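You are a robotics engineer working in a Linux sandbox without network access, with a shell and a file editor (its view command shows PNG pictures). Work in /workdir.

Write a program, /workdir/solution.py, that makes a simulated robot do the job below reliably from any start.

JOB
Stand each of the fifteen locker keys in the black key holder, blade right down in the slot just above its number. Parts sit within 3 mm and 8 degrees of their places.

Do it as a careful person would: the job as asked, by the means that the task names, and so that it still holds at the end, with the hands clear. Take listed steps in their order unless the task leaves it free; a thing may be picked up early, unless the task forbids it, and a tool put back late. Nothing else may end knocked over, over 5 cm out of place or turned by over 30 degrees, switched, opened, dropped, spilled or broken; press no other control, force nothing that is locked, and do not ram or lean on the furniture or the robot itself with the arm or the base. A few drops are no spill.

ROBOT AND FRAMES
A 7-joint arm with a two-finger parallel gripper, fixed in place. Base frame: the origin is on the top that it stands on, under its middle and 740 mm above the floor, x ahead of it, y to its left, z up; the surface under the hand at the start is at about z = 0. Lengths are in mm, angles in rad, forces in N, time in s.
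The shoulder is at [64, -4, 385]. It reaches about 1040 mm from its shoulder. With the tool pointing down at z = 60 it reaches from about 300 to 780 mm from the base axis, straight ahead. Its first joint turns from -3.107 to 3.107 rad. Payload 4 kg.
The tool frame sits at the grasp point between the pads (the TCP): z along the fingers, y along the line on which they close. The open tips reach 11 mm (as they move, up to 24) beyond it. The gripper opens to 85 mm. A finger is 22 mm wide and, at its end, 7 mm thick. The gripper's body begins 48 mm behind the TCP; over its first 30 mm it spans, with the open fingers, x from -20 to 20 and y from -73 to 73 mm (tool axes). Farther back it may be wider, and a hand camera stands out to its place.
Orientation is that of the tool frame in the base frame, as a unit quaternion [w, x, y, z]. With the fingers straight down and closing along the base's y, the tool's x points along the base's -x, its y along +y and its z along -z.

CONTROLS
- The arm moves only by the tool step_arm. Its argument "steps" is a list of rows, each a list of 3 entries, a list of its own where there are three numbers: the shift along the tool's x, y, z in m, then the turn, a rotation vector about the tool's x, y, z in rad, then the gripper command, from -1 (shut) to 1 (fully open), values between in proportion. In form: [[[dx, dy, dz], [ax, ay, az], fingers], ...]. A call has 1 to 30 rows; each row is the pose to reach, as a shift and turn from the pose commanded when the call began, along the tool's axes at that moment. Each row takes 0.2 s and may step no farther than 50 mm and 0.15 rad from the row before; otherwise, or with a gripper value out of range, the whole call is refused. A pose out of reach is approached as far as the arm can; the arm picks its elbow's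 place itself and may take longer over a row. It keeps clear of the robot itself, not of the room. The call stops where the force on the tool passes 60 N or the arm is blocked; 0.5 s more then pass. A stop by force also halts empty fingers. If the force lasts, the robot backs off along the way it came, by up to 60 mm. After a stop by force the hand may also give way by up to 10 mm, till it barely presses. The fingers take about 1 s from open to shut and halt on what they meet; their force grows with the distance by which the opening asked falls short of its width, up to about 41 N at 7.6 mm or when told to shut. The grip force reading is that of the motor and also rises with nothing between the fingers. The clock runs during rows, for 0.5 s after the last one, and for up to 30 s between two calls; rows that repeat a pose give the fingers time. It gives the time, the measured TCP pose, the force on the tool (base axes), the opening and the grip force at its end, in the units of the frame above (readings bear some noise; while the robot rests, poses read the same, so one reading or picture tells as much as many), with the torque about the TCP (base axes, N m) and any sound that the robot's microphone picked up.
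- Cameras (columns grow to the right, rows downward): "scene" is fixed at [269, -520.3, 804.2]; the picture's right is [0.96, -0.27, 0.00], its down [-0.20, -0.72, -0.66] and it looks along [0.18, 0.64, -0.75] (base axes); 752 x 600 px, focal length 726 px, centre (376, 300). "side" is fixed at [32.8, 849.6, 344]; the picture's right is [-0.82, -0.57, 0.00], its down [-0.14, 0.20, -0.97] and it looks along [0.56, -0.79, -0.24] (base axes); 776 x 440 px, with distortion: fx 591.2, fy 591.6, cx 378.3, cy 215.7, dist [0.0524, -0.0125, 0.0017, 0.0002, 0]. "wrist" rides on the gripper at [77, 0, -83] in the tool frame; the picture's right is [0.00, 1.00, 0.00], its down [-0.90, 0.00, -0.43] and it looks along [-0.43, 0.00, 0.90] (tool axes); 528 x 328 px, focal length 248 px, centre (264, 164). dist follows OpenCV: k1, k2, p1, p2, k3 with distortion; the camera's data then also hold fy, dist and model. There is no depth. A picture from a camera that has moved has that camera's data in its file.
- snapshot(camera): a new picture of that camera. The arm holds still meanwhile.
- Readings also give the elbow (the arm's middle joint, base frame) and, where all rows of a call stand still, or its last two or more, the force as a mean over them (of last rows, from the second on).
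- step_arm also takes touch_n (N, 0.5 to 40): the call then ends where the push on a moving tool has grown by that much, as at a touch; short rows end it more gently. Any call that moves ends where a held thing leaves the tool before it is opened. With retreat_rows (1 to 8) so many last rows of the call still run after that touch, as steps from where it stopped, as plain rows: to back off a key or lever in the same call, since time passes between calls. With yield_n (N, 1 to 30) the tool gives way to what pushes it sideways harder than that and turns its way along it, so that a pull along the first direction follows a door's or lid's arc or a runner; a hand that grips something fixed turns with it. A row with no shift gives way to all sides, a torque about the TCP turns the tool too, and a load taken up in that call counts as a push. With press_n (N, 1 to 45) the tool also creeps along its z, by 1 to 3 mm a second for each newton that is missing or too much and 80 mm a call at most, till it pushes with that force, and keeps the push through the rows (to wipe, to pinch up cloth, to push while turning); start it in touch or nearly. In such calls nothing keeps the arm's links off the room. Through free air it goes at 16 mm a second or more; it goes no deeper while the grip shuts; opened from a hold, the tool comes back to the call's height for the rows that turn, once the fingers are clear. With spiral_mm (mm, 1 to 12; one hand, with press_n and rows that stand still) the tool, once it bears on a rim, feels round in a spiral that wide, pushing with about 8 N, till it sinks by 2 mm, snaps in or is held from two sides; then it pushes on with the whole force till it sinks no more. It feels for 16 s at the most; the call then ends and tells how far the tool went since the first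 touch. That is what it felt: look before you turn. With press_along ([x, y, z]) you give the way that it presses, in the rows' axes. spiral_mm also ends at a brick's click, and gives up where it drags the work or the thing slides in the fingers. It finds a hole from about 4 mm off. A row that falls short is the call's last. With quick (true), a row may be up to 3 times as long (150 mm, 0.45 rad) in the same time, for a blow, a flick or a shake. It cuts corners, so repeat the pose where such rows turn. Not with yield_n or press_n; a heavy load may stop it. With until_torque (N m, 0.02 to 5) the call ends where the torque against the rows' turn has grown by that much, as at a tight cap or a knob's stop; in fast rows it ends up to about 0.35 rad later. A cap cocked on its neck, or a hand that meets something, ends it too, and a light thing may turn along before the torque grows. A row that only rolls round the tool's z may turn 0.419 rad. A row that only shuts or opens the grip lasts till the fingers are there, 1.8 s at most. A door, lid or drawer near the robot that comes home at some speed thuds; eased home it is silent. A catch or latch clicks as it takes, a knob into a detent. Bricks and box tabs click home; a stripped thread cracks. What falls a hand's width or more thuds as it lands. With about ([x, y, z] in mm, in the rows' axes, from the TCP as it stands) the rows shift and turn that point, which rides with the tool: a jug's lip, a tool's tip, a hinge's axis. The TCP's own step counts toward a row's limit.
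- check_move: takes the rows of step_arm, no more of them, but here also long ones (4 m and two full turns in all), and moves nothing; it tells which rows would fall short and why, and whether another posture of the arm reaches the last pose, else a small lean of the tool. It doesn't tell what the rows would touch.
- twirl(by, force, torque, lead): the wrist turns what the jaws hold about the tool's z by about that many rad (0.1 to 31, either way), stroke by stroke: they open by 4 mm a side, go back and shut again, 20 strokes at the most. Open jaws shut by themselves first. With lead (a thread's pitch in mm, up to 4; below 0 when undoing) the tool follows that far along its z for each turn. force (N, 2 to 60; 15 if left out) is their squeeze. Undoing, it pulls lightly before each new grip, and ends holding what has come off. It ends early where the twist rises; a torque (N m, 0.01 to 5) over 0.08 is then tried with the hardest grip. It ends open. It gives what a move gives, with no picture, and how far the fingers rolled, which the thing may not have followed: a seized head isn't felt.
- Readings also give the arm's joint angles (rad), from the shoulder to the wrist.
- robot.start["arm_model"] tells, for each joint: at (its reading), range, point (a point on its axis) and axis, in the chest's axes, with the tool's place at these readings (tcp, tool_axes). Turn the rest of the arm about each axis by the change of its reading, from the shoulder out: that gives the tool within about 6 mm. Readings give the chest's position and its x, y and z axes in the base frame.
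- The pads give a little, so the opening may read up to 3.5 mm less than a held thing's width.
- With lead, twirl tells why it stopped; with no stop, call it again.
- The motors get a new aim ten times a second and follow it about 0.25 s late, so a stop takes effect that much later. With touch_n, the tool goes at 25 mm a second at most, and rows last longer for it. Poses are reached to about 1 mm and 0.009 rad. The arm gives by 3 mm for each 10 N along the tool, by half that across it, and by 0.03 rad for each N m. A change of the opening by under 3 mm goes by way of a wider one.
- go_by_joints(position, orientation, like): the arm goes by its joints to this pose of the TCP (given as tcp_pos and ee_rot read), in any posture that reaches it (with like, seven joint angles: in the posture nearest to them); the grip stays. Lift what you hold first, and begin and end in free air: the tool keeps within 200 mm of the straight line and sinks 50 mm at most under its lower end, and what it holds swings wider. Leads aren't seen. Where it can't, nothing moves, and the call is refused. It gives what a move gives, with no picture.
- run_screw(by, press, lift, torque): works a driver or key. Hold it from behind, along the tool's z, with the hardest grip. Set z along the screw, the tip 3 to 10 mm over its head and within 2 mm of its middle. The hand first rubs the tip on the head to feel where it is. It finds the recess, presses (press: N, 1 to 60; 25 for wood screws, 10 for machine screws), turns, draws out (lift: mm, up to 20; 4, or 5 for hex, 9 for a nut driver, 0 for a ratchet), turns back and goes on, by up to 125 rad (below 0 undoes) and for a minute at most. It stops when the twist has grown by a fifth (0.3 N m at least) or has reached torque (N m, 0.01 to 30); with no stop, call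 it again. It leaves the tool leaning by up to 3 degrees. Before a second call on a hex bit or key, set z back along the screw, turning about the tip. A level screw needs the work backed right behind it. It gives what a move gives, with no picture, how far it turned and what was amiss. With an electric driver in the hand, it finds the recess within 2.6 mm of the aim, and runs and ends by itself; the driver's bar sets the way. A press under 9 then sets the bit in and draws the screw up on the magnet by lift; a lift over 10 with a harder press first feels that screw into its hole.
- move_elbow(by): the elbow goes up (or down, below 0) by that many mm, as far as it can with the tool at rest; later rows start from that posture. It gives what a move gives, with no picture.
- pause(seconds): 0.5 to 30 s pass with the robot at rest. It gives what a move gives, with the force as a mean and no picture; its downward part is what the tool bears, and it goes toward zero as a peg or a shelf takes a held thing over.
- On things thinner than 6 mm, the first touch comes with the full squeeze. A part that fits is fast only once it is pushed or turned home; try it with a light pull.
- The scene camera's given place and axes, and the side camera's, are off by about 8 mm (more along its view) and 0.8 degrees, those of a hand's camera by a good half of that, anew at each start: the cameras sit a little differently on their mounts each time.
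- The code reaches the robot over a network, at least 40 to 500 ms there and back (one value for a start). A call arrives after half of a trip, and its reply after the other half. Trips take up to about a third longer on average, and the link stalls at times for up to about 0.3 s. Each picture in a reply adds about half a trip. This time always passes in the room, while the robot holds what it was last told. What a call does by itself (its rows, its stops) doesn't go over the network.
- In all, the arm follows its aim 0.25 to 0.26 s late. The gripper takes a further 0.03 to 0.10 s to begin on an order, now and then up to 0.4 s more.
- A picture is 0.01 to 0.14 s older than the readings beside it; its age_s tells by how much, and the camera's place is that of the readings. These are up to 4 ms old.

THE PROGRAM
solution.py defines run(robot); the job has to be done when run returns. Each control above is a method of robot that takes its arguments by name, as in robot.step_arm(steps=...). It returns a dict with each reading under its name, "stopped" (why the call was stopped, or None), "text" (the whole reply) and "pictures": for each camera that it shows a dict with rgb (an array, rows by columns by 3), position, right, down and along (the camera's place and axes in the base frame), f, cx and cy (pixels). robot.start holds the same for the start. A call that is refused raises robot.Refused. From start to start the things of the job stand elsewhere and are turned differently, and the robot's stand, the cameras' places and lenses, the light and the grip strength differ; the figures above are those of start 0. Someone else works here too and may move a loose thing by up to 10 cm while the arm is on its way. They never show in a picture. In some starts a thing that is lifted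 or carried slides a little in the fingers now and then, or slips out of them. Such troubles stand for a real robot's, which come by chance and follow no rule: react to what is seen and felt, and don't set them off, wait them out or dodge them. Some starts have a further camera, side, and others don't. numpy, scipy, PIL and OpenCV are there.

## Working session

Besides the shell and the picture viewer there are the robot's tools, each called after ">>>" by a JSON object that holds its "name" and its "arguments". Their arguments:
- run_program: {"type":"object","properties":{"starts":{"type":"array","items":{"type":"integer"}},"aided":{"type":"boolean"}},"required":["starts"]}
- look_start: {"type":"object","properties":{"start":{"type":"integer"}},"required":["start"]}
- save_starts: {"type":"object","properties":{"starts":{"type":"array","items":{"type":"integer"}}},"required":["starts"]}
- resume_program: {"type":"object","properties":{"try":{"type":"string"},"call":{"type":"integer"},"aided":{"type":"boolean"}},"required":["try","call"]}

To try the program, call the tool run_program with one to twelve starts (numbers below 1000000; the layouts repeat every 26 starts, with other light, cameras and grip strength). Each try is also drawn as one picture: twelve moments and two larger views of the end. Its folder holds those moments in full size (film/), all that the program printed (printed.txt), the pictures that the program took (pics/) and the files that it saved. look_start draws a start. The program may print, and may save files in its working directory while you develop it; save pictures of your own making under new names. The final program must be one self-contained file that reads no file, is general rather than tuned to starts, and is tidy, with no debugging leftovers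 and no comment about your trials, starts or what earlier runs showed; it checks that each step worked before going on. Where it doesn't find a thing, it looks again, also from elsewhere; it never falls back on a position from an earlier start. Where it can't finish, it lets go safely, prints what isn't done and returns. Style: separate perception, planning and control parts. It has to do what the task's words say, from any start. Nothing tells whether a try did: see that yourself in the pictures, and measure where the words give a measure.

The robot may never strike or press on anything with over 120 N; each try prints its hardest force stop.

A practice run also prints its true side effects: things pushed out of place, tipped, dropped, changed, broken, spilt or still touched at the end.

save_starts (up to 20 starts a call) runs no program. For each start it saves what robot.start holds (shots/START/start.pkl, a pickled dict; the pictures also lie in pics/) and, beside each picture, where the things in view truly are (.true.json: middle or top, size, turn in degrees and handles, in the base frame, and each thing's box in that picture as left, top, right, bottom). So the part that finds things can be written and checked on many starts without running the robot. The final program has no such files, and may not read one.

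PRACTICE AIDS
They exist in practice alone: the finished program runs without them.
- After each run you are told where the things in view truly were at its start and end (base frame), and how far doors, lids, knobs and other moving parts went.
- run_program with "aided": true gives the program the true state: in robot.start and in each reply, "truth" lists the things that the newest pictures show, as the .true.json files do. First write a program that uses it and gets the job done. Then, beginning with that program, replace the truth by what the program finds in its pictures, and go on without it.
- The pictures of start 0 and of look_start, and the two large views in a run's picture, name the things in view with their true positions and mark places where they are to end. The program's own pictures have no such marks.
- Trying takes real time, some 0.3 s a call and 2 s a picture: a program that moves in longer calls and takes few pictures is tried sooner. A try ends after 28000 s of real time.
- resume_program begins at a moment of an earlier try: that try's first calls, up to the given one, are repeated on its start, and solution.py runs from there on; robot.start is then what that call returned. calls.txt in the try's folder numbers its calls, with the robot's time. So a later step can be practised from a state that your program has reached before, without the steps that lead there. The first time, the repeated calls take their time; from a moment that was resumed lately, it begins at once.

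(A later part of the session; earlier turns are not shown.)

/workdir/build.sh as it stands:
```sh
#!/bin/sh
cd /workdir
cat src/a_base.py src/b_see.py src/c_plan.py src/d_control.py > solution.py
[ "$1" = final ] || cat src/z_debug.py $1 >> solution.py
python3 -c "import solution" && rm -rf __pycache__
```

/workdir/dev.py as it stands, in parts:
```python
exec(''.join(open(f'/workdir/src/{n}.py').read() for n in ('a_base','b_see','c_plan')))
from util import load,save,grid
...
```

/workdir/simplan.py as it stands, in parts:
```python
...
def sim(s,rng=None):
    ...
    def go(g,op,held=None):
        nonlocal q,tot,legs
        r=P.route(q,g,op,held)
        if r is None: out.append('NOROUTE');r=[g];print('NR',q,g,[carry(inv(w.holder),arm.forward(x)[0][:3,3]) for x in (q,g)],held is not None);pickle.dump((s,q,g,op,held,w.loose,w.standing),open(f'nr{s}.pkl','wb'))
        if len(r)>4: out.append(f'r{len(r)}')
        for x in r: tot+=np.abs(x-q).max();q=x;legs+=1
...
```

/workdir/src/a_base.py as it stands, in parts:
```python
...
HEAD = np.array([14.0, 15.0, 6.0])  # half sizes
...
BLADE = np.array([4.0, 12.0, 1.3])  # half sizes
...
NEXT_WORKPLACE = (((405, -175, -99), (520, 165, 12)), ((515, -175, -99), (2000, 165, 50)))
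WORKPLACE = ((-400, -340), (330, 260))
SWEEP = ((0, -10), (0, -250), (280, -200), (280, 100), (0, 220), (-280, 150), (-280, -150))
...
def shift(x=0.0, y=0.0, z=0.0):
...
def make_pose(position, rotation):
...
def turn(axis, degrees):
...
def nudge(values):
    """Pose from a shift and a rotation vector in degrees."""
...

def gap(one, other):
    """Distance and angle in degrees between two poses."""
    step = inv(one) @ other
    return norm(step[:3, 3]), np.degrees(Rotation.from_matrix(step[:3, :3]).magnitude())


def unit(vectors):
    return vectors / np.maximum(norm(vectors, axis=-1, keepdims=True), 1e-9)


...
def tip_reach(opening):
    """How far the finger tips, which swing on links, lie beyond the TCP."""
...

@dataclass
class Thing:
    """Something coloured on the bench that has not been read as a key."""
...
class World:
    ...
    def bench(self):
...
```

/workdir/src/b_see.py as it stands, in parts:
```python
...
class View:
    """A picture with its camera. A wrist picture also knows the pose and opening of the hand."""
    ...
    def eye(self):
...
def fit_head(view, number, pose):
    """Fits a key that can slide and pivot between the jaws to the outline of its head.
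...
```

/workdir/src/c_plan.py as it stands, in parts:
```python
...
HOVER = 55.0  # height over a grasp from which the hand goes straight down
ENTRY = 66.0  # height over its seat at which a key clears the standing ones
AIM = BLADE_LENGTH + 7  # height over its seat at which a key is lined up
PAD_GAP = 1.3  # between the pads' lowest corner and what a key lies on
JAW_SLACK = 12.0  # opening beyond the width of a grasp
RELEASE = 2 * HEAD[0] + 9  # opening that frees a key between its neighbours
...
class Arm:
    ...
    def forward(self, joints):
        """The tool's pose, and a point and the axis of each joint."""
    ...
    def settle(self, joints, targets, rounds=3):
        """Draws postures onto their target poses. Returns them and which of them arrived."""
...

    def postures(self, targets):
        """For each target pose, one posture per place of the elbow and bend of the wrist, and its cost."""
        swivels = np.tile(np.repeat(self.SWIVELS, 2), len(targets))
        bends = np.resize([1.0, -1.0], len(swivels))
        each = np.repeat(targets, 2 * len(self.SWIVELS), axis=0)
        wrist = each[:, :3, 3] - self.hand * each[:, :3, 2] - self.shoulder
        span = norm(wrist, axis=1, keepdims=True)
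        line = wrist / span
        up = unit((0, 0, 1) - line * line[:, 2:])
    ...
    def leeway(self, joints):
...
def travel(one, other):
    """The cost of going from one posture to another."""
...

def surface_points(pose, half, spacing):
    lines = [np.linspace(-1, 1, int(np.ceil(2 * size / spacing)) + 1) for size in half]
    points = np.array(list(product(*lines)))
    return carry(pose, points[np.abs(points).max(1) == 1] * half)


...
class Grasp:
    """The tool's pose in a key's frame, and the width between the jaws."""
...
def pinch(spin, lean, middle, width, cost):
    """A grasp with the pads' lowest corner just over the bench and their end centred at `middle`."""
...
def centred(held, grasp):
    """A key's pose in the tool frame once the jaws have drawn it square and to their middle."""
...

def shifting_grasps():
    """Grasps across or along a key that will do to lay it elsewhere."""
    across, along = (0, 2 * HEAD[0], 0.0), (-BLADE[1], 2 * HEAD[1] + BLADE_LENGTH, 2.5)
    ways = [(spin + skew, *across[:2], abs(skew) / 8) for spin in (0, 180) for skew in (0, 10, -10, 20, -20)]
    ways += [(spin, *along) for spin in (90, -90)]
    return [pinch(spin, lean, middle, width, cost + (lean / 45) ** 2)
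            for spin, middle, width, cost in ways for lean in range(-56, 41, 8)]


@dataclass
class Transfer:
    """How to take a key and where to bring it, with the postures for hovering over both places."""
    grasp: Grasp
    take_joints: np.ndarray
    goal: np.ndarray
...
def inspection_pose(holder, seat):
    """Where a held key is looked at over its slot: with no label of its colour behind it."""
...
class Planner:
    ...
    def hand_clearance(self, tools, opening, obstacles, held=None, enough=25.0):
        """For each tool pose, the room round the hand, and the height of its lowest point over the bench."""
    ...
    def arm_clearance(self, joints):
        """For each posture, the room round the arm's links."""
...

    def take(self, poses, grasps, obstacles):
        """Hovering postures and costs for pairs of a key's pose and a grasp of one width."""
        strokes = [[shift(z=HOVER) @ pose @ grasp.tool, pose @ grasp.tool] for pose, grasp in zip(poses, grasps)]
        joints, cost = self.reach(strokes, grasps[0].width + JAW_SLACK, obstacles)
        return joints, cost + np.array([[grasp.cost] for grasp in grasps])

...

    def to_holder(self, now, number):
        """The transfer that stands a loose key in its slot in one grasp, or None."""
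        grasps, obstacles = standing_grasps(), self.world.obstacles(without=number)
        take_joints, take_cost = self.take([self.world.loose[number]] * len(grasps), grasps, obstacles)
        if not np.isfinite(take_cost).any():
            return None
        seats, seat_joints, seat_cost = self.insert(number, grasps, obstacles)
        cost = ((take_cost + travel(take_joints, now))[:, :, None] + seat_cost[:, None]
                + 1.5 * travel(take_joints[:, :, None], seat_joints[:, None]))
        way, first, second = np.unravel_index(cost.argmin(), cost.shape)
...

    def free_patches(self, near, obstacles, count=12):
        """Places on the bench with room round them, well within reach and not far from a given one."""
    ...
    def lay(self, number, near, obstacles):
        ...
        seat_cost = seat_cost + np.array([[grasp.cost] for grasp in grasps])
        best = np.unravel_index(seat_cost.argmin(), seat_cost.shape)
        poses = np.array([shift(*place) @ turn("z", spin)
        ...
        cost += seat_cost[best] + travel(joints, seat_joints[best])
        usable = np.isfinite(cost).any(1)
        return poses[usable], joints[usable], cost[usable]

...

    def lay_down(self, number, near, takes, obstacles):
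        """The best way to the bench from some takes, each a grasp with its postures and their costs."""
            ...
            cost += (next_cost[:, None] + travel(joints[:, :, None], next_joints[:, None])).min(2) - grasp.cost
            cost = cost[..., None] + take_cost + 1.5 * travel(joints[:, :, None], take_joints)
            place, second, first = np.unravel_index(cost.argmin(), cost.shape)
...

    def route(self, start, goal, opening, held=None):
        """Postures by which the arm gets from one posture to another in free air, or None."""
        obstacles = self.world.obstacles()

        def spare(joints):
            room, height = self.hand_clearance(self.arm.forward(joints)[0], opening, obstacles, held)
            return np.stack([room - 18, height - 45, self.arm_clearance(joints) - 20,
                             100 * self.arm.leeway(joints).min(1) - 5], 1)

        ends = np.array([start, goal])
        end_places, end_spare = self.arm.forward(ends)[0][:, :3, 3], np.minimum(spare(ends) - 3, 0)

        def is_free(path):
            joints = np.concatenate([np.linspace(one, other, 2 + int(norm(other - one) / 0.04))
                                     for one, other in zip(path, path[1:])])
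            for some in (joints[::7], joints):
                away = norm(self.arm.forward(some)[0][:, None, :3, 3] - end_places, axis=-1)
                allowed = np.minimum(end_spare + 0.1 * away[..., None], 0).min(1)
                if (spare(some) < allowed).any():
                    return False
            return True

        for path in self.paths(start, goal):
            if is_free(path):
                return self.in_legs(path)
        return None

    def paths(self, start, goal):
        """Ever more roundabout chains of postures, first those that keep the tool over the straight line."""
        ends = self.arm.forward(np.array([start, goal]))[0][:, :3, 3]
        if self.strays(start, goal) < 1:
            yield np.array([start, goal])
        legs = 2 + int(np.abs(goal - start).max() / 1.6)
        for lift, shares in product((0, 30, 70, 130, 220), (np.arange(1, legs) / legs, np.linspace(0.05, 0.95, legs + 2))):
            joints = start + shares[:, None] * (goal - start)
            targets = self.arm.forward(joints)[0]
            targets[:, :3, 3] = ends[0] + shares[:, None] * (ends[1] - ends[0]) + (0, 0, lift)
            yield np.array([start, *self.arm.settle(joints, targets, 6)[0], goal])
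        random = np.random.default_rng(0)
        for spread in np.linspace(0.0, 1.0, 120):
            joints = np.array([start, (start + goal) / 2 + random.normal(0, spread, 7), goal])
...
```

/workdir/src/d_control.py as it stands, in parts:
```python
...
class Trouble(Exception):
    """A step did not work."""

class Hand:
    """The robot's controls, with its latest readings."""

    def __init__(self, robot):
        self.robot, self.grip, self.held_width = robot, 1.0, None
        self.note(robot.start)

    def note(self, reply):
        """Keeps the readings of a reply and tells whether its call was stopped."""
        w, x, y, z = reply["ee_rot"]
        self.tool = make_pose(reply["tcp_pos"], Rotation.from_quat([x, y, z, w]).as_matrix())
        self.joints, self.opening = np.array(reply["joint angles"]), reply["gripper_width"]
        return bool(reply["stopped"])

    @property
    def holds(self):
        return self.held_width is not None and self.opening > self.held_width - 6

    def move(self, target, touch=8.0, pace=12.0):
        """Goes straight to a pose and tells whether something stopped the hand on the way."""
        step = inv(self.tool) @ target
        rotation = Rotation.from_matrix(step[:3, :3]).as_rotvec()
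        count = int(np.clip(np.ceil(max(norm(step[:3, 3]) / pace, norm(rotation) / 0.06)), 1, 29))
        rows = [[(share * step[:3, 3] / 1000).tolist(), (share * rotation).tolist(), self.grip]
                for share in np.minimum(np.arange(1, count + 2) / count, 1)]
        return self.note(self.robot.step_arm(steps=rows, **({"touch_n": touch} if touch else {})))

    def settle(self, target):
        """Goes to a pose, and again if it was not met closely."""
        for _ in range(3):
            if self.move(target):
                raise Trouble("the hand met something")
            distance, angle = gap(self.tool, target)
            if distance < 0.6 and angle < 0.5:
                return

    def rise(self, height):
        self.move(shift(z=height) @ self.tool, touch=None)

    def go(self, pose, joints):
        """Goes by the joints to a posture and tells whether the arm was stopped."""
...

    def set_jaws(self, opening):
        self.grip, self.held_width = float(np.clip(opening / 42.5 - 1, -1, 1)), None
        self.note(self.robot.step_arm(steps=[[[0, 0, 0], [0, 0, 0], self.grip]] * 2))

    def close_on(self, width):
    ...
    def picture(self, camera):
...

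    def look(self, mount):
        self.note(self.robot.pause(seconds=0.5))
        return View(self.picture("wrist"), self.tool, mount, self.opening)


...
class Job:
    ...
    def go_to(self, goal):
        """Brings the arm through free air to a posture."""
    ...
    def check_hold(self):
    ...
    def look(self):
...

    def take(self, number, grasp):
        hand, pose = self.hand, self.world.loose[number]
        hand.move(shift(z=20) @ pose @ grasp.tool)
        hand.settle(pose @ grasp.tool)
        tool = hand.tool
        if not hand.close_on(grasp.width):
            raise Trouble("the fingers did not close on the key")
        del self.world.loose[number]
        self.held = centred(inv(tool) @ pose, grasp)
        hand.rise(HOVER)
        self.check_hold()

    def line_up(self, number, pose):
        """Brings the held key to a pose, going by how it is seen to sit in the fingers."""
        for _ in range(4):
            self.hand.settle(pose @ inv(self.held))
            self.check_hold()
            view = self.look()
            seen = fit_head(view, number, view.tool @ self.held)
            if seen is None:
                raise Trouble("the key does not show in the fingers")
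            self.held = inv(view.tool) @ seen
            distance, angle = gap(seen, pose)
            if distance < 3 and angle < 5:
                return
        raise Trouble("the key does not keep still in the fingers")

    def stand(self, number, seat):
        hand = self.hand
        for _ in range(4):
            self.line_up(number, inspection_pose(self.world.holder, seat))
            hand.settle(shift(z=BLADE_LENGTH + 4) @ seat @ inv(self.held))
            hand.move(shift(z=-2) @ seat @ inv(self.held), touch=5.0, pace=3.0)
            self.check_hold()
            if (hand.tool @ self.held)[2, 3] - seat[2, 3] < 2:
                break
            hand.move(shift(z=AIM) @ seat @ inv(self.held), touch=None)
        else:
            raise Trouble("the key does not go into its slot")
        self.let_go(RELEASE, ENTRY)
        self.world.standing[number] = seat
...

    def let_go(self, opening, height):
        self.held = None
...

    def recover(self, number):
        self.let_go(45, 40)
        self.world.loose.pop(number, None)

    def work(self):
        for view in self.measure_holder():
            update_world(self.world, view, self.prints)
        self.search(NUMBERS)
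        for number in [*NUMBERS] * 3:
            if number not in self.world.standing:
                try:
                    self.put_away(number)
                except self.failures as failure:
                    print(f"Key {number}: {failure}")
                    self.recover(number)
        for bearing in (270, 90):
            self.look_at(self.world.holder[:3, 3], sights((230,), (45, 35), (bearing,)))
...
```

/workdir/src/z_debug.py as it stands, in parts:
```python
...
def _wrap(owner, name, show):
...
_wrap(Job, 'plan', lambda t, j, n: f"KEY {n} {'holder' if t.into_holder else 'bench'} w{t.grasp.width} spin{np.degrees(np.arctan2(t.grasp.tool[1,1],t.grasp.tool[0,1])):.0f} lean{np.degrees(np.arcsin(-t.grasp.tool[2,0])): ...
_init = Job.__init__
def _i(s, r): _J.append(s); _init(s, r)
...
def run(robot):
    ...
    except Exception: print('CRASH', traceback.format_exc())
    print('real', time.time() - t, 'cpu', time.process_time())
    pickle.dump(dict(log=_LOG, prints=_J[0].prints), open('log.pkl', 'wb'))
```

```bash
cd /workdir && cat > ed.py <<'E'
class F:
    def __init__(s,n): s.p=f'/workdir/src/{n}.py';s.s=open(s.p).read()
    def rep(s,a,b):
        assert s.s.count(a)==1,(s.s.count(a),a);s.s=s.s.replace(a,b);s.w()
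    def between(s,a,b,new):
        assert s.s.count(a)==1,(s.s.count(a),a);i=s.s.index(a);j=s.s.index(b,i+1) if b else len(s.s);s.s=s.s[:i]+new+s.s[j:];s.w()
    def w(s): open(s.p,'w').write(s.s)
A,B,C,D,Z=map(F,('a_base','b_see','c_plan','d_control','z_debug'))
E
python3 - <<'E'
from ed import *
C.between('def shifting_grasps','@dataclass\nclass Transfer','''def shifting_grasps():
    """Grasps that will do to lay a key elsewhere: across its head, or from its top to a shoulder."""
    grasps = []
    for lean in range(-64, 41, 8):
        tilt, cost = np.radians(abs(lean)), (lean / 45) ** 2
        grasps += [pinch(spin, lean, 9 * np.sign(lean) * np.cos(tilt) * min(tilt / 0.6, 1), 2 * HEAD[0], cost)
                   for spin in (0, 180)]
        corner = BLADE[0] + 2 + (HEAD[2] + BLADE[2] - PAD_GAP) * np.tan(tilt)
        beside_blade = np.copysign(corner + 11 * np.cos(tilt), -lean)
        grasps += [pinch(spin, lean, beside_blade, 2 * HEAD[1], cost + 1.5) for spin in (90, -90)]
    return grasps


''')
C.rep("9 * np.sign(lean)","-9 * np.sign(lean)")
C.rep('''def surface_points''','''def carrying(one, other):
    """The same with a key in the hand, when the wrist cannot bend over to its other side."""
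    return np.where(one[..., 5] * other[..., 5] > 0, 1.5 * travel(one, other), np.inf)


def surface_points''')
C.rep("+ 1.5 * travel(take_joints[:, :, None], seat_joints[:, None]))","+ carrying(take_joints[:, :, None], seat_joints[:, None]))")
C.rep("+ 1.5 * travel(joints[:, :, None], take_joints)","+ carrying(joints[:, :, None], take_joints)")
C.between("        best = np.unravel_index(seat_cost.argmin()","        usable = np.isfinite(cost).any(1)\n        return poses",'''        way = seat_cost.min(1).argmin()
        poses = np.array([shift(*place) @ turn("z", spin)
                          for place in self.free_patches(near, obstacles) for spin in range(0, 360, 30)])
        joints, cost = self.take(poses, [grasps[way]] * len(poses), obstacles)
        cost += (seat_cost[way] + carrying(joints[:, :, None], seat_joints[way])).min(2)
''')
C.between("    def route(self",None,'''    def route(self, start, goal, opening, held=None):
        """Postures by which the arm gets from one posture to another in free air, or None."""
        obstacles = self.world.obstacles()

        def spare(joints, tools):
            room, height = self.hand_clearance(tools, opening, obstacles, held)
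            bend = np.ones(len(joints)) if held is None else joints[:, 5] * np.sign(goal[5]) - 0.25
            return np.stack([room - 18, height - 45, self.arm_clearance(joints) - 20,
                             100 * self.arm.leeway(joints).min(1) - 5, 100 * bend], 1)

        ends = np.array([start, goal])
        end_tools = self.arm.forward(ends)[0]
        end_spare = np.minimum(spare(ends, end_tools) - 3, 0)

        def is_free(one, other):
            """Whether a leg is free, be it run evenly in the joints or along a straight line."""
            joints = np.linspace(one, other, 3 + int(norm(other - one) / 0.05))
            curved = self.arm.forward(joints)[0]
            straight = curved.copy()
            straight[:, :3, 3] = np.linspace(curved[0, :3, 3], curved[-1, :3, 3], len(joints))
            for tools in (curved, straight):
                away = norm(tools[:, None, :3, 3] - end_tools[:, :3, 3], axis=-1)
                if (spare(joints, tools) < np.minimum(end_spare + 0.1 * away[..., None], 0).min(1)).any():
                    return False
            return True

        for path in self.paths(start, goal):
            legs = self.in_legs(path, np.inf if held is None else 1.0)
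            if all(map(is_free, [start, *legs], legs)):
                return legs
        return None

    def paths(self, start, goal):
        """Ever more roundabout chains of postures, first those that keep the tool low and on a direct way."""
        ends = self.arm.forward(np.array([start, goal]))[0][:, :3, 3]
        if self.strays(start, goal) < 1:
            yield np.array([start, goal])
        legs = 2 + int(np.abs(goal - start).max() / 1.3)
        few, many = np.arange(1, legs) / legs, np.linspace(0.05, 0.95, legs + 1)
        for lift, shares, direct in product((0, 25, 50, 80, 130, 220), (few, many), (True, False)):
            joints = start + shares[:, None] * (goal - start)
            targets = self.arm.forward(joints)[0]
            line = ends[0] + shares[:, None] * (ends[1] - ends[0]) + (0, 0, lift)
            if direct:
                targets[:, :3, 3] = line
                yield np.array([start, *self.arm.settle(joints, targets, 6)[0], goal])
            else:
                yield np.array([start, *self.arm.place(joints, line), goal])
        random = np.random.default_rng(0)
        for spread in np.linspace(0.0, 1.0, 100):
            joints = np.array([start, (start + goal) / 2 + random.normal(0, spread, 7), goal])
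            joints[:, 1] -= random.uniform(0, 0.5, 3)
            yield np.array([start, *joints, goal])

    def strays(self, start, goal):
        """How far a move by the joints takes the tool off the straight line, as a share of what is welcome."""
        places = self.arm.forward(np.linspace(start, goal, 15))[0][:, :3, 3]
        aside = norm(places - np.linspace(places[0], places[-1], 15), axis=1).max()
        return max(aside / 110, (places[[0, -1], 2].min() - places[:, 2].min()) / 35)

    def in_legs(self, path, longest):
        """The postures of a path after its first, with more between them where a leg is long or strays."""
        legs = []
        for start, goal in zip(path, path[1:]):
            short = np.abs(goal - start).max() < longest and self.strays(start, goal) < 1
            legs += [goal] if short else self.in_legs([start, (start + goal) / 2, goal], longest)
        return legs
''')
C.rep('''    def postures(self, targets):''','''    def place(self, joints, positions):
        """Draws the tool to some positions with the wrist's joints kept as they are."""
        joints = joints.copy()
        for _ in range(6):
            tools, points, axes = self.forward(joints)
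            effects = np.cross(axes, tools[:, None, :3, 3] - points)[:, :4]
            damped = effects.transpose(0, 2, 1) @ effects + 900 * np.eye(3)
            steps = effects @ np.linalg.solve(damped, (positions - tools[:, :3, 3])[..., None])
            joints[:, :4] += steps[..., 0].clip(-0.3, 0.3)
        return joints

    def postures(self, targets):''')
A.rep("WORKPLACE = ((-400, -340)","WORKPLACE = ((-400, -310)")
s=open('simplan.py').read()
s=s.replace("if len(r)>4: out.append(f'r{len(r)}')","top=max(arm.forward(x)[0][2,3] for x in r)\n        if len(r)>5 or (held is not None and top>165): out.append(f'r{len(r)}h{top:.0f}')").replace(";pickle.dump((s,q,g,op,held,w.loose,w.standing),open(f'nr{s}.pkl','wb'))","")
open('simplan.py','w').write(s)
E
export OMP_NUM_THREADS=1; python3 simplan.py 'range(13)' > o1 & python3 simplan.py 'range(13,26)' >o2; wait; cat o1 o2 | sed -E 's/ [0-9]+:s-0l[0-9]+\/[0-9]+//g'
```

```text
0 ok [] 7s travel 70 legs 118 3*:s-0l-8/7 7*:s90l-32/9 9*:s-0l-32/8 12*:s-0l-32/6 15*:s180l8/9
1 ok [] 9s travel 70 legs 131 2*:s-0l-16/5 3*:s-0l-8/7 6*:s-0l-24/6 7*:s-90l32/9 8*:s-90l-8/8 9*:s-0l-16/7 12*:s90l-16/8 r5h171
2 ok [] 8s travel 67 legs 125 6*:s-0l-32/6 7*:s-90l16/9 r4h173 9*:s180l16/9 12*:s-0l-8/5 r4h173 14*:s-0l-16/7 r5h171
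3 ok [] 6s travel 68 legs 117 2*:s-0l-8/5 7*:s-90l24/9 9*:s-0l-16/8 12*:s-0l-32/6
4 ok [] 7s travel 64 legs 130 3*:s-0l-8/5 r5h173 7*:s-0l-48/6 9*:s-90l16/9 12*:s-90l24/8 15*:s-90l8/9
5 ok [] 7s travel 67 legs 124 2*:s-0l-16/4 7*:s-90l32/9 9*:s-0l-24/6 r6h434 12*:s-90l24/8 15*:s-0l-24/7
6 ok [] 7s travel 71 legs 128 3*:s-0l0/6 7*:s-90l16/8 9*:s-0l-32/9 12*:s-90l32/9 15*:s-90l8/8
7 ok [] 7s travel 75 legs 137 2*:s90l-16/8 3*:s-0l-16/6 7*:s-90l24/9 9*:s-0l-24/9 12*:s-90l24/9 15*:s-0l-24/8
8 ok [] 7s travel 72 legs 126 2*:s-0l-16/5 3*:s-0l-24/7 7*:s-90l32/9 9*:s-0l-16/9 12*:s-0l-48/8 15*:s-0l-24/7
9 ok [] 8s travel 67 legs 124 2*:s-0l-8/4 3*:s-0l-16/6 r4h172 7*:s-90l24/9 9*:s-0l-8/8 r5h175 12*:s-0l-8/5 r4h173 15*:s-0l-16/8
10 ok [] 7s travel 68 legs 118 2*:s-0l-8/4 r6h122 7*:s90l-24/9 r4h203 9*:s-0l-32/9 12*:s-0l0/6 15*:s-90l16/8
11 ok [] 8s travel 74 legs 119 2*:s90l-16/7 3*:s-0l-16/6 4*:s90l-24/7 7*:s-90l24/9 9*:s-0l-8/9 11*:s-90l-8/8 12*:s-0l-32/6 15*:s-0l-16/6
12 ok [] 9s travel 88 legs 139 1:s-0l40B/11 2:s-0l44B/10 3:s-0l44B/10 r7h121 6:s-0l40B/12 r6h572 7*:s180l-16/11 7:s-0l40B/9 8*:s180l0/11 8:s-0l40B/9 r10h511 11*:s180l8/11 11:s-0l40B/8 12:s-0l40B/9 13*:s180l0/11 13:s-0l40B/9 r6h244
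13 ok [] 8s travel 70 legs 125 r4h171 r6h122 7*:s-0l-32/6 9*:s-0l-16/8 12*:s-90l16/8 13*:s-0l16/7 15*:s-0l-16/8
14 ok [] 8s travel 67 legs 126 2*:s-0l-16/5 r6h122 7*:s90l-24/8 9*:s-0l-24/7 12*:s-0l-24/5 14*:s-0l0/5 15*:s-90l8/9
15 ok [] 7s travel 63 legs 120 2*:s-0l-24/5 7*:s-0l-48/6 9*:s-0l-16/7 12*:s-90l16/8 15*:s-90l16/8
16 ok [] 8s travel 75 legs 121 2*:s-0l-24/6 3*:s-0l-24/7 7*:s-0l-24/6 9*:s-0l-16/8 12*:s-90l16/8 14*:s-0l-8/7 15*:s180l16/9
17 ok [] 7s travel 62 legs 128 3*:s-0l-8/5 7*:s-0l-16/6 9*:s-90l16/9 12*:s-0l-48/7 15*:s-90l16/8
18 ok [] 7s travel 68 legs 114 2*:s-0l-32/5 7*:s-90l24/9 r4h173 9*:s-0l-16/8 12*:s-90l16/8 15*:s-0l-24/7
19 ok [] 8s travel 74 legs 127 2*:s-0l-16/5 5*:s-90l-16/9 7*:s-0l-48/7 9*:s-0l-24/8 12*:s-0l-32/6 15*:s180l0/9
20 ok [] 7s travel 69 legs 122 7*:s-0l-48/8 8*:s-0l-8/6 9*:s-90l24/11 12*:s-90l24/9 r6h125 15*:s-0l-32/7
21 ok [] 8s travel 76 legs 132 r7h125 7*:s-0l-16/6 9*:s180l16/9 12*:s-0l-16/5 r10h457 14*:s-0l-8/6 15*:s-0l-24/9
22 ok [] 6s travel 63 legs 119 2*:s-0l-8/4 7*:s-0l-40/6 9*:s-0l-16/7 12*:s-0l-48/6 15*:s-0l-32/7
23 ok [] 7s travel 65 legs 111 2*:s-0l-8/4 r4h173 7*:s-90l24/8 9*:s-0l-16/7 12*:s-90l24/8 15*:s-0l-24/6
24 ok [] 8s travel 68 legs 119 3*:s-0l-16/7 r4h174 6*:s-90l0/8 7*:s-0l-40/7 9*:s-0l-24/8 12*:s-0l-16/5 15*:s-0l-16/7
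25 ok [] 9s travel 67 legs 128 2*:s90l-16/8 3*:s-0l-16/7 6*:s-0l-8/6 7*:s-0l-40/7 9*:s-0l-24/6 12*:s-0l-32/5 r4h173 15*:s-0l-16/7
```

```bash
cd /workdir && python3 - <<'E'
from ed import *
C.between('def pinch(','def centred','''def pinch(spin, lean, middle, width, cost):
    """A grasp with the pads' lowest corner just over the bench and their end `middle` off centre."""
    end = shift(y=middle, z=PAD_GAP + 11 * abs(np.sin(np.radians(lean))) - HEAD[2])
    down = turn("x", 180 - lean) @ turn("z", -90)
    return Grasp(turn("z", spin) @ end @ down @ shift(z=-tip_reach(width)), width, cost)


''')
C.between("        for lift, shares, direct in product","        random = np.random",'''        for lift, shares, outward in product((0, 25, 50, 80, 130, 220), (few, many), (0, 70, 160)):
            joints = start + shares[:, None] * (goal - start)
            targets = self.arm.forward(joints)[0]
            away = unit((targets[:, :3, 3] - self.arm.shoulder) * (1, 1, 0)) * np.sin(np.pi * shares)[:, None]
            targets[:, :3, 3] = ends[0] + shares[:, None] * (ends[1] - ends[0]) + outward * away + (0, 0, lift)
            yield np.array([start, *self.arm.settle(joints, targets, 6)[0], goal])
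            yield np.array([start, *self.arm.place(joints, targets[:, :3, 3]), goal])
''')
E
export OMP_NUM_THREADS=1; python3 simplan.py 'range(13)' > o1 & python3 simplan.py 'range(13,26)' >o2; wait; cat o1 o2 | sed -E 's/ [0-9]+\*?:s-0l-?[0-9]+\/[0-9]+//g';  python3 simplan.py 'range(13)' 100 > o1 & python3 simplan.py 'range(13,26)' 100 >o2; wait; cat o1 o2 | sed -E 's/ [0-9]+\*?:s-?[0-9]+l-?[0-9]+B?\/[0-9]+//g'
```

```text
0 ok [] 9s travel 71 legs 118 7*:s90l-24/9 15*:s180l8/9
1 ok [] 11s travel 73 legs 120 7*:s90l-32/9 8*:s-90l-8/8 12*:s90l-16/8 r6h146
2 ok [] 11s travel 70 legs 126 7*:s90l-24/9 9*:s180l16/9 r4h173 r5h171
3 ok [] 9s travel 69 legs 123 7*:s90l-24/8
4 ok [] 9s travel 66 legs 123 9*:s-90l24/9 12*:s-90l32/8 15*:s-90l8/9
5 ok [] 9s travel 67 legs 123 7*:s-90l40/9 12*:s-90l24/8
6 ok [] 7s travel 73 legs 129 7*:s-90l24/9 12*:s-90l40/9 15*:s-90l16/8
7 ok [] 8s travel 79 legs 140 2*:s90l-16/8 7*:s90l-32/9 12*:s-90l32/9 15*:s180l8/9
8 ok [] 9s travel 72 legs 128 7*:s-90l32/9
9 ok [] 10s travel 68 legs 127 r4h172 7*:s-90l32/9 r5h175 r4h173
10 ok [] 11s travel 70 legs 120 7*:s90l-24/9 r4h173 15*:s-90l16/8
11 ok [] 12s travel 75 legs 123 2*:s90l-16/7 4*:s90l8/7 7*:s-90l32/9 11*:s-90l16/7
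12 ok [] 12s travel 84 legs 135 1:s-0l40B/11 2:s-0l44B/10 3:s-0l44B/10 r7h121 6:s-0l40B/12 7*:s180l-16/11 7:s-0l40B/9 8*:s180l-8/11 8:s-0l40B/9 11*:s180l16/11 11:s-0l40B/8 12:s-0l40B/9 13*:s180l0/11 13:s-0l40B/9 r6h149
13 ok [] 10s travel 71 legs 125 r4h171 12*:s-90l16/8
14 ok [] 10s travel 68 legs 124 r6h122 7*:s90l-24/8 15*:s-90l16/9
15 ok [] 10s travel 65 legs 126 12*:s90l-16/8 15*:s-90l16/8
16 ok [] 11s travel 77 legs 122 12*:s-90l24/9 15*:s180l16/9
17 ok [] 9s travel 63 legs 125 9*:s-90l16/9 15*:s-90l24/8
18 ok [] 7s travel 70 legs 113 7*:s-90l32/9 12*:s-90l16/8
19 ok [] 9s travel 74 legs 131 r6h124 5*:s-90l-16/10 15*:s180l0/9
20 ok [] 9s travel 70 legs 120 9*:s-90l32/11 12*:s-90l32/9 r6h125
21 ok [] 9s travel 76 legs 125 r7h125 9*:s180l16/9
22 ok [] 9s travel 64 legs 125
23 ok [] 10s travel 67 legs 114 r4h173 7*:s-90l32/9 12*:s-90l32/9
24 ok [] 12s travel 69 legs 118 r4h174 6*:s-90l8/8
25 ok [] 13s travel 67 legs 127 2*:s90l-24/8 r4h173
0 ok [] 12s travel 77 legs 129
1 ok [] 13s travel 75 legs 131 r4h172 r2h211 r4h171
2 ok [] 15s travel 76 legs 141 r4h173 r5h171
3 ok [] 10s travel 69 legs 130 r6h231
4 ok [] 9s travel 68 legs 130 r7h122
5 ok [] 12s travel 71 legs 135 r5h173 r6h191 r3h211
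6 ok [] 10s travel 77 legs 135 r7h125
7 LEFT [12] 8s travel 70 legs 120 12:FAIL(909) 12:FAIL(909) 12:FAIL(909)
8 ok [] 9s travel 75 legs 131
9 ok [] 9s travel 67 legs 131 r4h173 r4h173 r4h173
10 ok [] 9s travel 72 legs 128 r3h202
11 LEFT [5] 8s travel 73 legs 117 5:FAIL(242) 5:FAIL(242) 5:FAIL(242)
12 ok [] 9s travel 79 legs 129 r6h149 r5h173
13 ok [] 10s travel 71 legs 118 r6h147 r4h173 r5h171
14 ok [] 12s travel 75 legs 127
15 ok [] 12s travel 69 legs 133
16 ok [] 11s travel 78 legs 132
17 ok [] 8s travel 69 legs 132 r2h196
18 ok [] 9s travel 73 legs 123 r6h121
19 ok [] 11s travel 71 legs 128
20 LEFT [13] 11s travel 71 legs 128 r7h125 13:FAIL(233) 13:FAIL(233) 13:FAIL(233)
21 ok [] 9s travel 74 legs 129 r5h167 r5h171
22 ok [] 9s travel 69 legs 128
23 ok [] 9s travel 71 legs 134 r4h173
24 ok [] 8s travel 72 legs 126
25 ok [] 9s travel 77 legs 132 r6h122
```

```bash
cd /workdir && python3 - <<'E'
from ed import *
D.between('class Hand:','    def set_jaws','''class Hand:
    """The robot's controls, with its latest readings and the pose that it was last told."""

    def __init__(self, robot):
        self.robot, self.grip, self.held_width = robot, 1.0, None
        self.note(robot.start, None)

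    def note(self, reply, aim):
        """Keeps the readings of a reply and tells whether its call was stopped."""
        w, x, y, z = reply["ee_rot"]
        self.tool = make_pose(reply["tcp_pos"], Rotation.from_quat([x, y, z, w]).as_matrix())
        self.joints, self.opening = np.array(reply["joint angles"]), reply["gripper_width"]
        arrived = aim is not None and not reply["stopped"] and max(gap(aim, self.tool)) < 4
        self.aim = aim if arrived else self.tool
        return bool(reply["stopped"])

    @property
    def holds(self):
        return self.held_width is not None and self.opening > self.held_width - 6

    def move(self, *targets, touch=8.0, pace=12.0):
        """Goes straight from pose to pose and tells whether something stopped the hand on the way."""
        poses = []
        for start, target in zip((self.aim, *targets), targets):
            distance, angle = gap(start, target)
            count = min(int(max(distance / pace, angle / 4)) + 1, 29 // len(targets))
            poses += [start @ nudge(offset(start, target) * row / count) for row in range(1, count + 1)]
        steps = [offset(self.aim, pose) for pose in poses]
        rows = [[(step[:3] / 1000).tolist(), np.radians(step[3:]).tolist(), self.grip] for step in steps]
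        return self.note(self.robot.step_arm(steps=rows, **({"touch_n": touch} if touch else {})), targets[-1])

    def rise(self, height):
        self.move(shift(z=height) @ self.aim, touch=None, pace=16.0)

    def go(self, pose, joints):
        """Goes by the joints to a posture and tells whether the arm was stopped."""
        x, y, z, w = Rotation.from_matrix(pose[:3, :3]).as_quat().tolist()
        try:
            reply = self.robot.go_by_joints(position=pose[:3, 3].tolist(), orientation=[w, x, y, z], like=joints.tolist())
        except self.robot.Refused:
            if np.abs(joints - self.joints).max() > 1.2:
                raise
            return self.move(pose, touch=None, pace=16.0)
        return self.note(reply, pose)

''')
D.rep("self.grip]] * 2))","self.grip]]), self.aim)")
D.between("    def look(self, mount)","\n\n# =====",'''    def look(self, mount):
        self.note(self.robot.pause(seconds=0.5), self.aim)
        return View(self.picture("wrist"), self.tool, mount, self.opening)
''')
A.between("def gap(","def unit(",'''def offset(one, other):
    """The values of the nudge that leads from one pose to another."""
    step = inv(one) @ other
    return np.concatenate([step[:3, 3], Rotation.from_matrix(step[:3, :3]).as_rotvec(degrees=True)])


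def gap(one, other):
    """Distance and angle in degrees between two poses."""
    return tuple(norm(offset(one, other).reshape(2, 3), axis=1))


''')
D.between("    def take(self","    def let_go",'''    def take(self, number, grasp):
        hand, pose = self.hand, self.world.loose[number]
        target = pose @ grasp.tool
        hand.move(shift(z=25) @ target, shift(z=0.3) @ target)
        if 0.9 < gap(hand.tool, target)[0] < 3:
            hand.move(hand.aim @ inv(hand.tool) @ target)
        tool = hand.tool
        if gap(tool, target)[0] > 2.5:
            raise Trouble("the hand met something beside the key")
        del self.world.loose[number]
        if not hand.close_on(grasp.width):
            self.let_go(grasp.width + JAW_SLACK, HOVER)
            raise Trouble("the fingers did not close on the key")
        self.held = centred(inv(tool) @ pose, grasp)
        hand.rise(HOVER)
        self.check_hold()

    def line_up(self, number, seat):
        """Brings the held key over its slot, going by how it is seen to sit in the fingers."""
        hand, pose = self.hand, inspection_pose(self.world.holder, seat)
        for _ in range(4):
            if hand.move(pose @ inv(self.held)):
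                raise Trouble("the hand was stopped over the slot")
            view = self.look()
            self.check_hold()
            seen = fit_head(view, number, view.tool @ self.held)
            if seen is None:
                raise Trouble("the key does not show in the fingers")
            self.held = inv(view.tool) @ seen
            if not self.planner.can_seat(hand.joints, seat, self.held):
                raise Trouble("the key has slid too far in the fingers")
            distance, angle = gap(seen, pose)
            if distance < 3.5 and angle < 4:
                return
        raise Trouble("the key does not keep still in the fingers")

    def stand(self, number, seat):
        hand = self.hand
        for _ in range(3):
            self.line_up(number, seat)
            seated = seat @ inv(self.held)
            hand.move(shift(z=AIM - 3) @ seated)
            hand.move(shift(z=-2) @ seated, touch=5.0, pace=3.0)
            self.check_hold()
            if hand.tool[2, 3] - seated[2, 3] < 3:
                break
            hand.move(shift(z=AIM) @ seated, touch=None)
        else:
            raise Trouble("the key does not go into its slot")
        self.let_go(RELEASE, ENTRY)
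        self.world.standing[number] = seat
        fit_head(self.look(), number, seat)

    def lay(self, number, pose):
        down = pose @ inv(self.held)
        if not self.hand.move(shift(z=6) @ down, touch=4.0):
            self.hand.move(shift(z=-0.3) @ down, touch=4.0, pace=2.0)
        self.let_go(self.hand.opening + JAW_SLACK, HOVER)
        self.world.loose[number] = pose

''')
D.between("    def recover(self","    def work",'''    def recover(self, number):
        """Gets the hand back into free air, and a key that it still holds onto the bench."""
        hand = self.hand
        if not hand.holds:
            self.held = None
        hand.rise(max(self.world.bench + 120 - hand.tool[2, 3], 5))
        if self.held is not None:
            transfer = self.planner.put_down(hand.joints, number, Grasp(inv(self.held), hand.held_width))
            if transfer is None:
                raise Trouble("there is no place to lay the key down")
            self.go_to(transfer.goal_joints)
            self.lay(number, transfer.goal)
        else:
            hand.set_jaws(70)

''')
C.rep('''    def lay_down(self''','''    def put_down(self, now, number, grasp):
        """The transfer that lays a key which is already in the hand on the bench, or None."""
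        near = self.arm.forward(now)[0][:3, 3]
        return self.lay_down(number, near, [(grasp, now[None], np.zeros(1))], self.world.obstacles())

    def lay_down(self''')
C.rep('''    def to_holder(self''','''    def can_seat(self, now, seat, held):
        """Whether the arm can bring a key, as it sits in the fingers, from over its slot down to its seat."""
        tools = np.array([inspection_pose(self.world.holder, seat), seat]) @ inv(held)
        joints, arrived = self.arm.settle(np.array([now, now]), tools, 6)
        room = self.hand_clearance(tools, RELEASE, self.world.obstacles())[0]
        return arrived.all() and min(self.arm.leeway(joints).min(), self.arm_clearance(joints).min(), room.min()) > 0

    def to_holder(self''')
Z.rep("_init = Job.__init__","""_wrap(Job, 'let_go', lambda r, j, *a: '')
_mv = Hand.move
def _m(s, *t, **k):
    r = _mv(s, *t, **k)
    if k.get('touch') == 5.0: print('   seat err', (s.tool - t[-1])[:3, 3] - (0, 0, 2))
    return r
Hand.move = _m
_init = Job.__init__""")
Z.rep("_wrap(Job, 'let_go', lambda r, j, *a: '')\n","")
Z.rep("    print('real',","    print('.' * 3000); print('real',")
E
./build.sh; cat > rep.sh <<'E'
#!/bin/sh
for k in "$@"; do P=$(ls /workdir/runs/$(printf %03d $k)_*/printed.txt); echo "== $P $(grep real $P)"; grep -nE '^Key|REFUSED|CRASH|Error|None|heard|ot done|^All' $P | cut -c1-190; done
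E
chmod +x rep.sh
```

```text
(no output)
```

>>> {"name": "run_program", "arguments": {"starts": [1,12,2,3], "aided": true}}

```text
start 1: the program ran to its end; ended at 248 s after 133 calls; force stops 0; side effects: locker key3 is still touched; picture: runs/009_start1/film.png
truly, at the start (base frame, mm): locker one key middle [285.0, 77.0, 6.0], turned -151.0 degrees; locker two key middle [574.0, 380.0, 6.0], turned -89.0 degrees; locker three key middle [684.0, 341.0, 6.0], turned -130.0 degrees; locker four key middle [522.0, 249.0, 6.0], turned 149.0 degrees; locker five key middle [349.0, 3.0, 6.0], turned -129.0 degrees; locker six key middle [546.0, -174.0, 6.0], turned -153.0 degrees; locker seven key middle [875.0, 237.0, 6.0], turned -151.0 degrees; locker eight key middle [504.0, -78.0, 6.0], turned -139.0 degrees; locker nine key middle [739.0, 59.0, 6.0], turned -148.0 degrees; locker ten key middle [421.0, -134.0, 6.0], turned -158.0 degrees; locker eleven key middle [371.0, 108.0, 6.0], turned -39.0 degrees; locker twelve key middle [807.0, 173.0, 6.0], turned -167.0 degrees; locker thirteen key middle [358.0, -165.0, 6.0], turned -127.0 degrees; locker fourteen key middle [443.0, 177.0, 6.0], turned 139.0 degrees; locker fifteen key middle [713.0, 258.0, 6.0], turned -169.0 degrees
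truly, at the end (base frame, mm): locker one key middle [690.0, 122.0, 35.0], turned -135.0 degrees; locker two key middle [653.0, 86.0, 35.0], turned -135.0 degrees; locker three key middle [617.0, 48.0, 95.0], turned -133.0 degrees; locker four key middle [522.0, 249.0, 6.0], turned 149.0 degrees; locker five key middle [349.0, 3.0, 6.0], turned -129.0 degrees; locker six key middle [546.0, -174.0, 6.0], turned -153.0 degrees; locker seven key middle [875.0, 237.0, 6.0], turned -151.0 degrees; locker eight key middle [504.0, -78.0, 6.0], turned -139.0 degrees; locker nine key middle [739.0, 59.0, 6.0], turned -148.0 degrees; locker ten key middle [421.0, -134.0, 6.0], turned -158.0 degrees; locker eleven key middle [371.0, 108.0, 6.0], turned -39.0 degrees; locker twelve key middle [807.0, 173.0, 6.0], turned -167.0 degrees; locker thirteen key middle [358.0, -165.0, 6.0], turned -127.0 degrees; locker fourteen key middle [443.0, 177.0, 6.0], turned 139.0 degrees; locker fifteen key middle [713.0, 258.0, 6.0], turned -169.0 degrees
....................................................................................................................................................................................................................................................................................................................................................................................................................................................................................................................................................................................................................................................................................................................................................................................................................................................................................................................................................................................................................................................................................................................................................................................................................................................................................................................................................................................................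......................................................................................................................................................................................................................................................................................................................................................................................................................................................................................................................................................................................................................................................................................................................................................................................................................................................................................................................................................................................................................................................................................................................................................
real 229.12323331832886 cpu 14.216338232

start 12: the program ran to its end; ended at 299 s after 162 calls; force stops 0; side effects: locker key5 is still touched; picture: runs/009_start12/film.png
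truly, at the start (base frame, mm): locker one key middle [177.0, -421.0, 6.0], turned -107.0 degrees; locker two key middle [160.0, 51.0, 6.0], turned -83.0 degrees; locker three key middle [153.0, -15.0, 6.0], turned -69.0 degrees; locker four key middle [140.0, -231.0, 6.0], turned 167.0 degrees; locker five key middle [273.0, -420.0, 6.0], turned -126.0 degrees; locker six key middle [419.0, -414.0, 6.0], turned -88.0 degrees; locker seven key middle [459.0, 46.0, 6.0], turned -92.0 degrees; locker eight key middle [419.0, -486.0, 6.0], turned -117.0 degrees; locker nine key middle [510.0, -65.0, 6.0], turned -53.0 degrees; locker ten key middle [308.0, -492.0, 6.0], turned -95.0 degrees; locker eleven key middle [181.0, -337.0, 6.0], turned 21.0 degrees; locker twelve key middle [252.0, 48.0, 6.0], turned -109.0 degrees; locker thirteen key middle [221.0, -547.0, 6.0], turned -118.0 degrees; locker fourteen key middle [194.0, -134.0, 6.0], turned -179.0 degrees; locker fifteen key middle [355.0, -29.0, 6.0], turned -68.0 degrees
truly, at the end (base frame, mm): locker one key middle [401.0, -126.0, 35.0], turned 91.0 degrees; locker two key middle [401.0, -178.0, 35.0], turned 91.0 degrees; locker three key middle [402.0, -230.0, 35.0], turned 90.0 degrees; locker four key middle [528.0, -363.0, 6.0], turned 120.0 degrees; locker five key middle [403.0, -334.0, 93.0], turned -89.0 degrees; locker six key middle [419.0, -414.0, 6.0], turned -88.0 degrees; locker seven key middle [459.0, 46.0, 6.0], turned -92.0 degrees; locker eight key middle [419.0, -486.0, 6.0], turned -117.0 degrees; locker nine key middle [510.0, -65.0, 6.0], turned -53.0 degrees; locker ten key middle [308.0, -492.0, 6.0], turned -95.0 degrees; locker eleven key middle [181.0, -337.0, 6.0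], turned 21.0 degrees; locker twelve key middle [252.0, 48.0, 6.0], turned -109.0 degrees; locker thirteen key middle [221.0, -547.0, 6.0], turned -118.0 degrees; locker fourteen key middle [194.0, -134.0, 6.0], turned -179.0 degrees; locker fifteen key middle [355.0, -29.0, 6.0], turned -68.0 degrees; brass bush middle [206.0, -650.0, 14.0], turned -90.0 degrees
.................................................................................................................................................................................................................................................................................................................................................................................................................................................................................................................................................................................................................................................................................................................................................................................................................................................................................................................................................................................................................................................................................................................................................................................................................................................................................................................................................................................................................................................................................................................................................................................................................................................................................................................................................................................................................................................................................................................................................................................................................................................................................................................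..........................................................................................................................................................................................................................................................................................................................................................................................................................................
real 289.0369110107422 cpu 13.558865558

start 2: the program ran to its end; ended at 886 s after 562 calls; force stops 0; side effects: none; picture: runs/009_start2/film.png
truly, at the start (base frame, mm): locker one key middle [255.0, 178.0, 6.0], turned -104.0 degrees; locker two key middle [511.0, 310.0, 6.0], turned -145.0 degrees; locker three key middle [573.0, 315.0, 6.0], turned -134.0 degrees; locker four key middle [435.0, 297.0, 6.0], turned 143.0 degrees; locker five key middle [256.0, 51.0, 6.0], turned -155.0 degrees; locker six key middle [546.0, -109.0, 6.0], turned -150.0 degrees; locker seven key middle [808.0, 163.0, 6.0], turned -149.0 degrees; locker eight key middle [370.0, -142.0, 6.0], turned -171.0 degrees; locker nine key middle [720.0, 143.0, 6.0], turned -106.0 degrees; locker ten key middle [296.0, -93.0, 6.0], turned -125.0 degrees; locker eleven key middle [312.0, 107.0, 6.0], turned -31.0 degrees; locker twelve key middle [674.0, 319.0, 6.0], turned -131.0 degrees; locker thirteen key middle [327.0, -20.0, 6.0], turned -141.0 degrees; locker fourteen key middle [363.0, 162.0, 6.0], turned 136.0 degrees; locker fifteen key middle [664.0, 208.0, 6.0], turned -141.0 degrees
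truly, at the end (base frame, mm): locker one key middle [619.0, 122.0, 35.0], turned -134.0 degrees; locker two key middle [582.0, 85.0, 35.0], turned -135.0 degrees; locker three key middle [545.0, 48.0, 35.0], turned -134.0 degrees; locker four key middle [509.0, 12.0, 35.0], turned -135.0 degrees; locker five key middle [471.0, -25.0, 35.0], turned -135.0 degrees; locker six key middle [579.0, 162.0, 35.0], turned -136.0 degrees; locker seven key middle [542.0, 125.0, 35.0], turned -135.0 degrees; locker eight key middle [506.0, 89.0, 35.0], turned -136.0 degrees; locker nine key middle [469.0, 52.0, 35.0], turned -136.0 degrees; locker ten key middle [432.0, 15.0, 35.0], turned -136.0 degrees; locker eleven key middle [540.0, 201.0, 35.0], turned -135.0 degrees; locker twelve key middle [503.0, 165.0, 35.0], turned -136.0 degrees; locker thirteen key middle [466.0, 127.0, 35.0], turned -136.0 degrees; locker fourteen key middle [429.0, 92.0, 35.0], turned -135.0 degrees; locker fifteen key middle [393.0, 55.0, 35.0], turned -135.0 degrees
...........................................................................................................................................................................................................................................................................................................................................................................................................................................................................................................................................................................................................................................................................................................................................................................................................................................................................................................................................................................................................................................................................................................................................................................................................................................................................................................................................................................................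................................................................................................................................................................................................................................................................................................................................................................................................................................................................................................................................................................................................................................................................................................................................................................................................................................................................................................................................................................................................................................................................................................................................................................
real 915.4215650558472 cpu 32.867095124

start 3: the program ran to its end; ended at 897 s after 551 calls; force stops 0; side effects: none; picture: runs/009_start3/film.png
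truly, at the start (base frame, mm): locker one key middle [288.0, -148.0, 6.0], turned -136.0 degrees; locker two key middle [748.0, -182.0, 6.0], turned 171.0 degrees; locker three key middle [620.0, -75.0, 6.0], turned -151.0 degrees; locker four key middle [476.0, -99.0, 6.0], turned 91.0 degrees; locker five key middle [280.0, -291.0, 6.0], turned -178.0 degrees; locker six key middle [322.0, -478.0, 6.0], turned 135.0 degrees; locker seven key middle [773.0, -365.0, 6.0], turned 162.0 degrees; locker eight key middle [263.0, -371.0, 6.0], turned -176.0 degrees; locker nine key middle [608.0, -487.0, 6.0], turned -171.0 degrees; locker ten key middle [201.0, -397.0, 6.0], turned -176.0 degrees; locker eleven key middle [362.0, -119.0, 6.0], turned -107.0 degrees; locker twelve key middle [771.0, -273.0, 6.0], turned -147.0 degrees; locker thirteen key middle [151.0, -232.0, 6.0], turned 160.0 degrees; locker fourteen key middle [547.0, -161.0, 6.0], turned 93.0 degrees; locker fifteen key middle [680.0, -172.0, 6.0], turned 153.0 degrees
truly, at the end (base frame, mm): locker one key middle [574.0, -351.0, 35.0], turned 180.0 degrees; locker two key middle [522.0, -351.0, 35.0], turned -180.0 degrees; locker three key middle [470.0, -351.0, 35.0], turned 180.0 degrees; locker four key middle [418.0, -351.0, 35.0], turned 180.0 degrees; locker five key middle [366.0, -351.0, 35.0], turned 180.0 degrees; locker six key middle [574.0, -295.0, 35.0], turned 179.0 degrees; locker seven key middle [522.0, -295.0, 35.0], turned 180.0 degrees; locker eight key middle [470.0, -295.0, 35.0], turned 179.0 degrees; locker nine key middle [418.0, -295.0, 35.0], turned 180.0 degrees; locker ten key middle [366.0, -295.0, 35.0], turned 180.0 degrees; locker eleven key middle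 [574.0, -239.0, 35.0], turned 179.0 degrees; locker twelve key middle [522.0, -239.0, 35.0], turned 179.0 degrees; locker thirteen key middle [470.0, -239.0, 35.0], turned 180.0 degrees; locker fourteen key middle [418.0, -239.0, 35.0], turned 179.0 degrees; locker fifteen key middle [366.0, -239.0, 35.0], turned 180.0 degrees
......................................................................................................................................................................................................................................................................................................................................................................................................................................................................................................................................................................................................................................................................................................................................................................................................................................................................................................................................................................................................................................................................................................................................................................................................................................................................................................................................................................................................................................................................................................................................................................................................................................................................................................................................................................................................................................................................................................................................................................................................................................................................................................................................................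.....................................................................................................................................................................................................................................................................................................................................................................................................
real 920.7647018432617 cpu 38.632328717
```

```bash
cd /workdir; ./rep.sh 9 10 11 12
```

```text
== /workdir/runs/009_start1/printed.txt
/workdir/runs/009_start12/printed.txt
/workdir/runs/009_start2/printed.txt
/workdir/runs/009_start3/printed.txt /workdir/runs/009_start1/printed.txt:real 229.12323331832886 cpu 14.216338232
/workdir/runs/009_start12/printed.txt:real 289.0369110107422 cpu 13.558865558
/workdir/runs/009_start2/printed.txt:real 915.4215650558472 cpu 32.867095124
/workdir/runs/009_start3/printed.txt:real 920.7647018432617 cpu 38.632328717
/workdir/runs/009_start1/printed.txt:146:fit_head (3, None)
/workdir/runs/009_start1/printed.txt:147:Key 3: the key does not show in the fingers
/workdir/runs/009_start1/printed.txt:149:CRASH Traceback (most recent call last):
/workdir/runs/009_start12/printed.txt:142:fit_head (4, None)
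/workdir/runs/009_start12/printed.txt:143:Key 4: the key does not show in the fingers
/workdir/runs/009_start12/printed.txt:178:fit_head (5, None)
/workdir/runs/009_start12/printed.txt:179:Key 5: the key does not show in the fingers
/workdir/runs/009_start12/printed.txt:181:CRASH Traceback (most recent call last):
/workdir/runs/009_start2/printed.txt:125:Key 3: the key does not go into its slot
/workdir/runs/009_start2/printed.txt:147:Key 4: the key slipped out of the fingers
/workdir/runs/009_start2/printed.txt:180:Key 5: the key has slid too far in the fingers
/workdir/runs/009_start2/printed.txt:599:refind_key (5, None, np.float64(0.92))
/workdir/runs/009_start3/printed.txt:188:fit_head (4, None)
/workdir/runs/009_start3/printed.txt:189:Key 4: the key does not show in the fingers
/workdir/runs/009_start3/printed.txt:217:fit_head (5, None)
/workdir/runs/009_start3/printed.txt:218:Key 5: the key does not show in the fingers
==  
==  
==  ls: cannot access '/workdir/runs/010_*/printed.txt': No such file or directory
ls: cannot access '/workdir/runs/011_*/printed.txt': No such file or directory
ls: cannot access '/workdir/runs/012_*/printed.txt': No such file or directory
```

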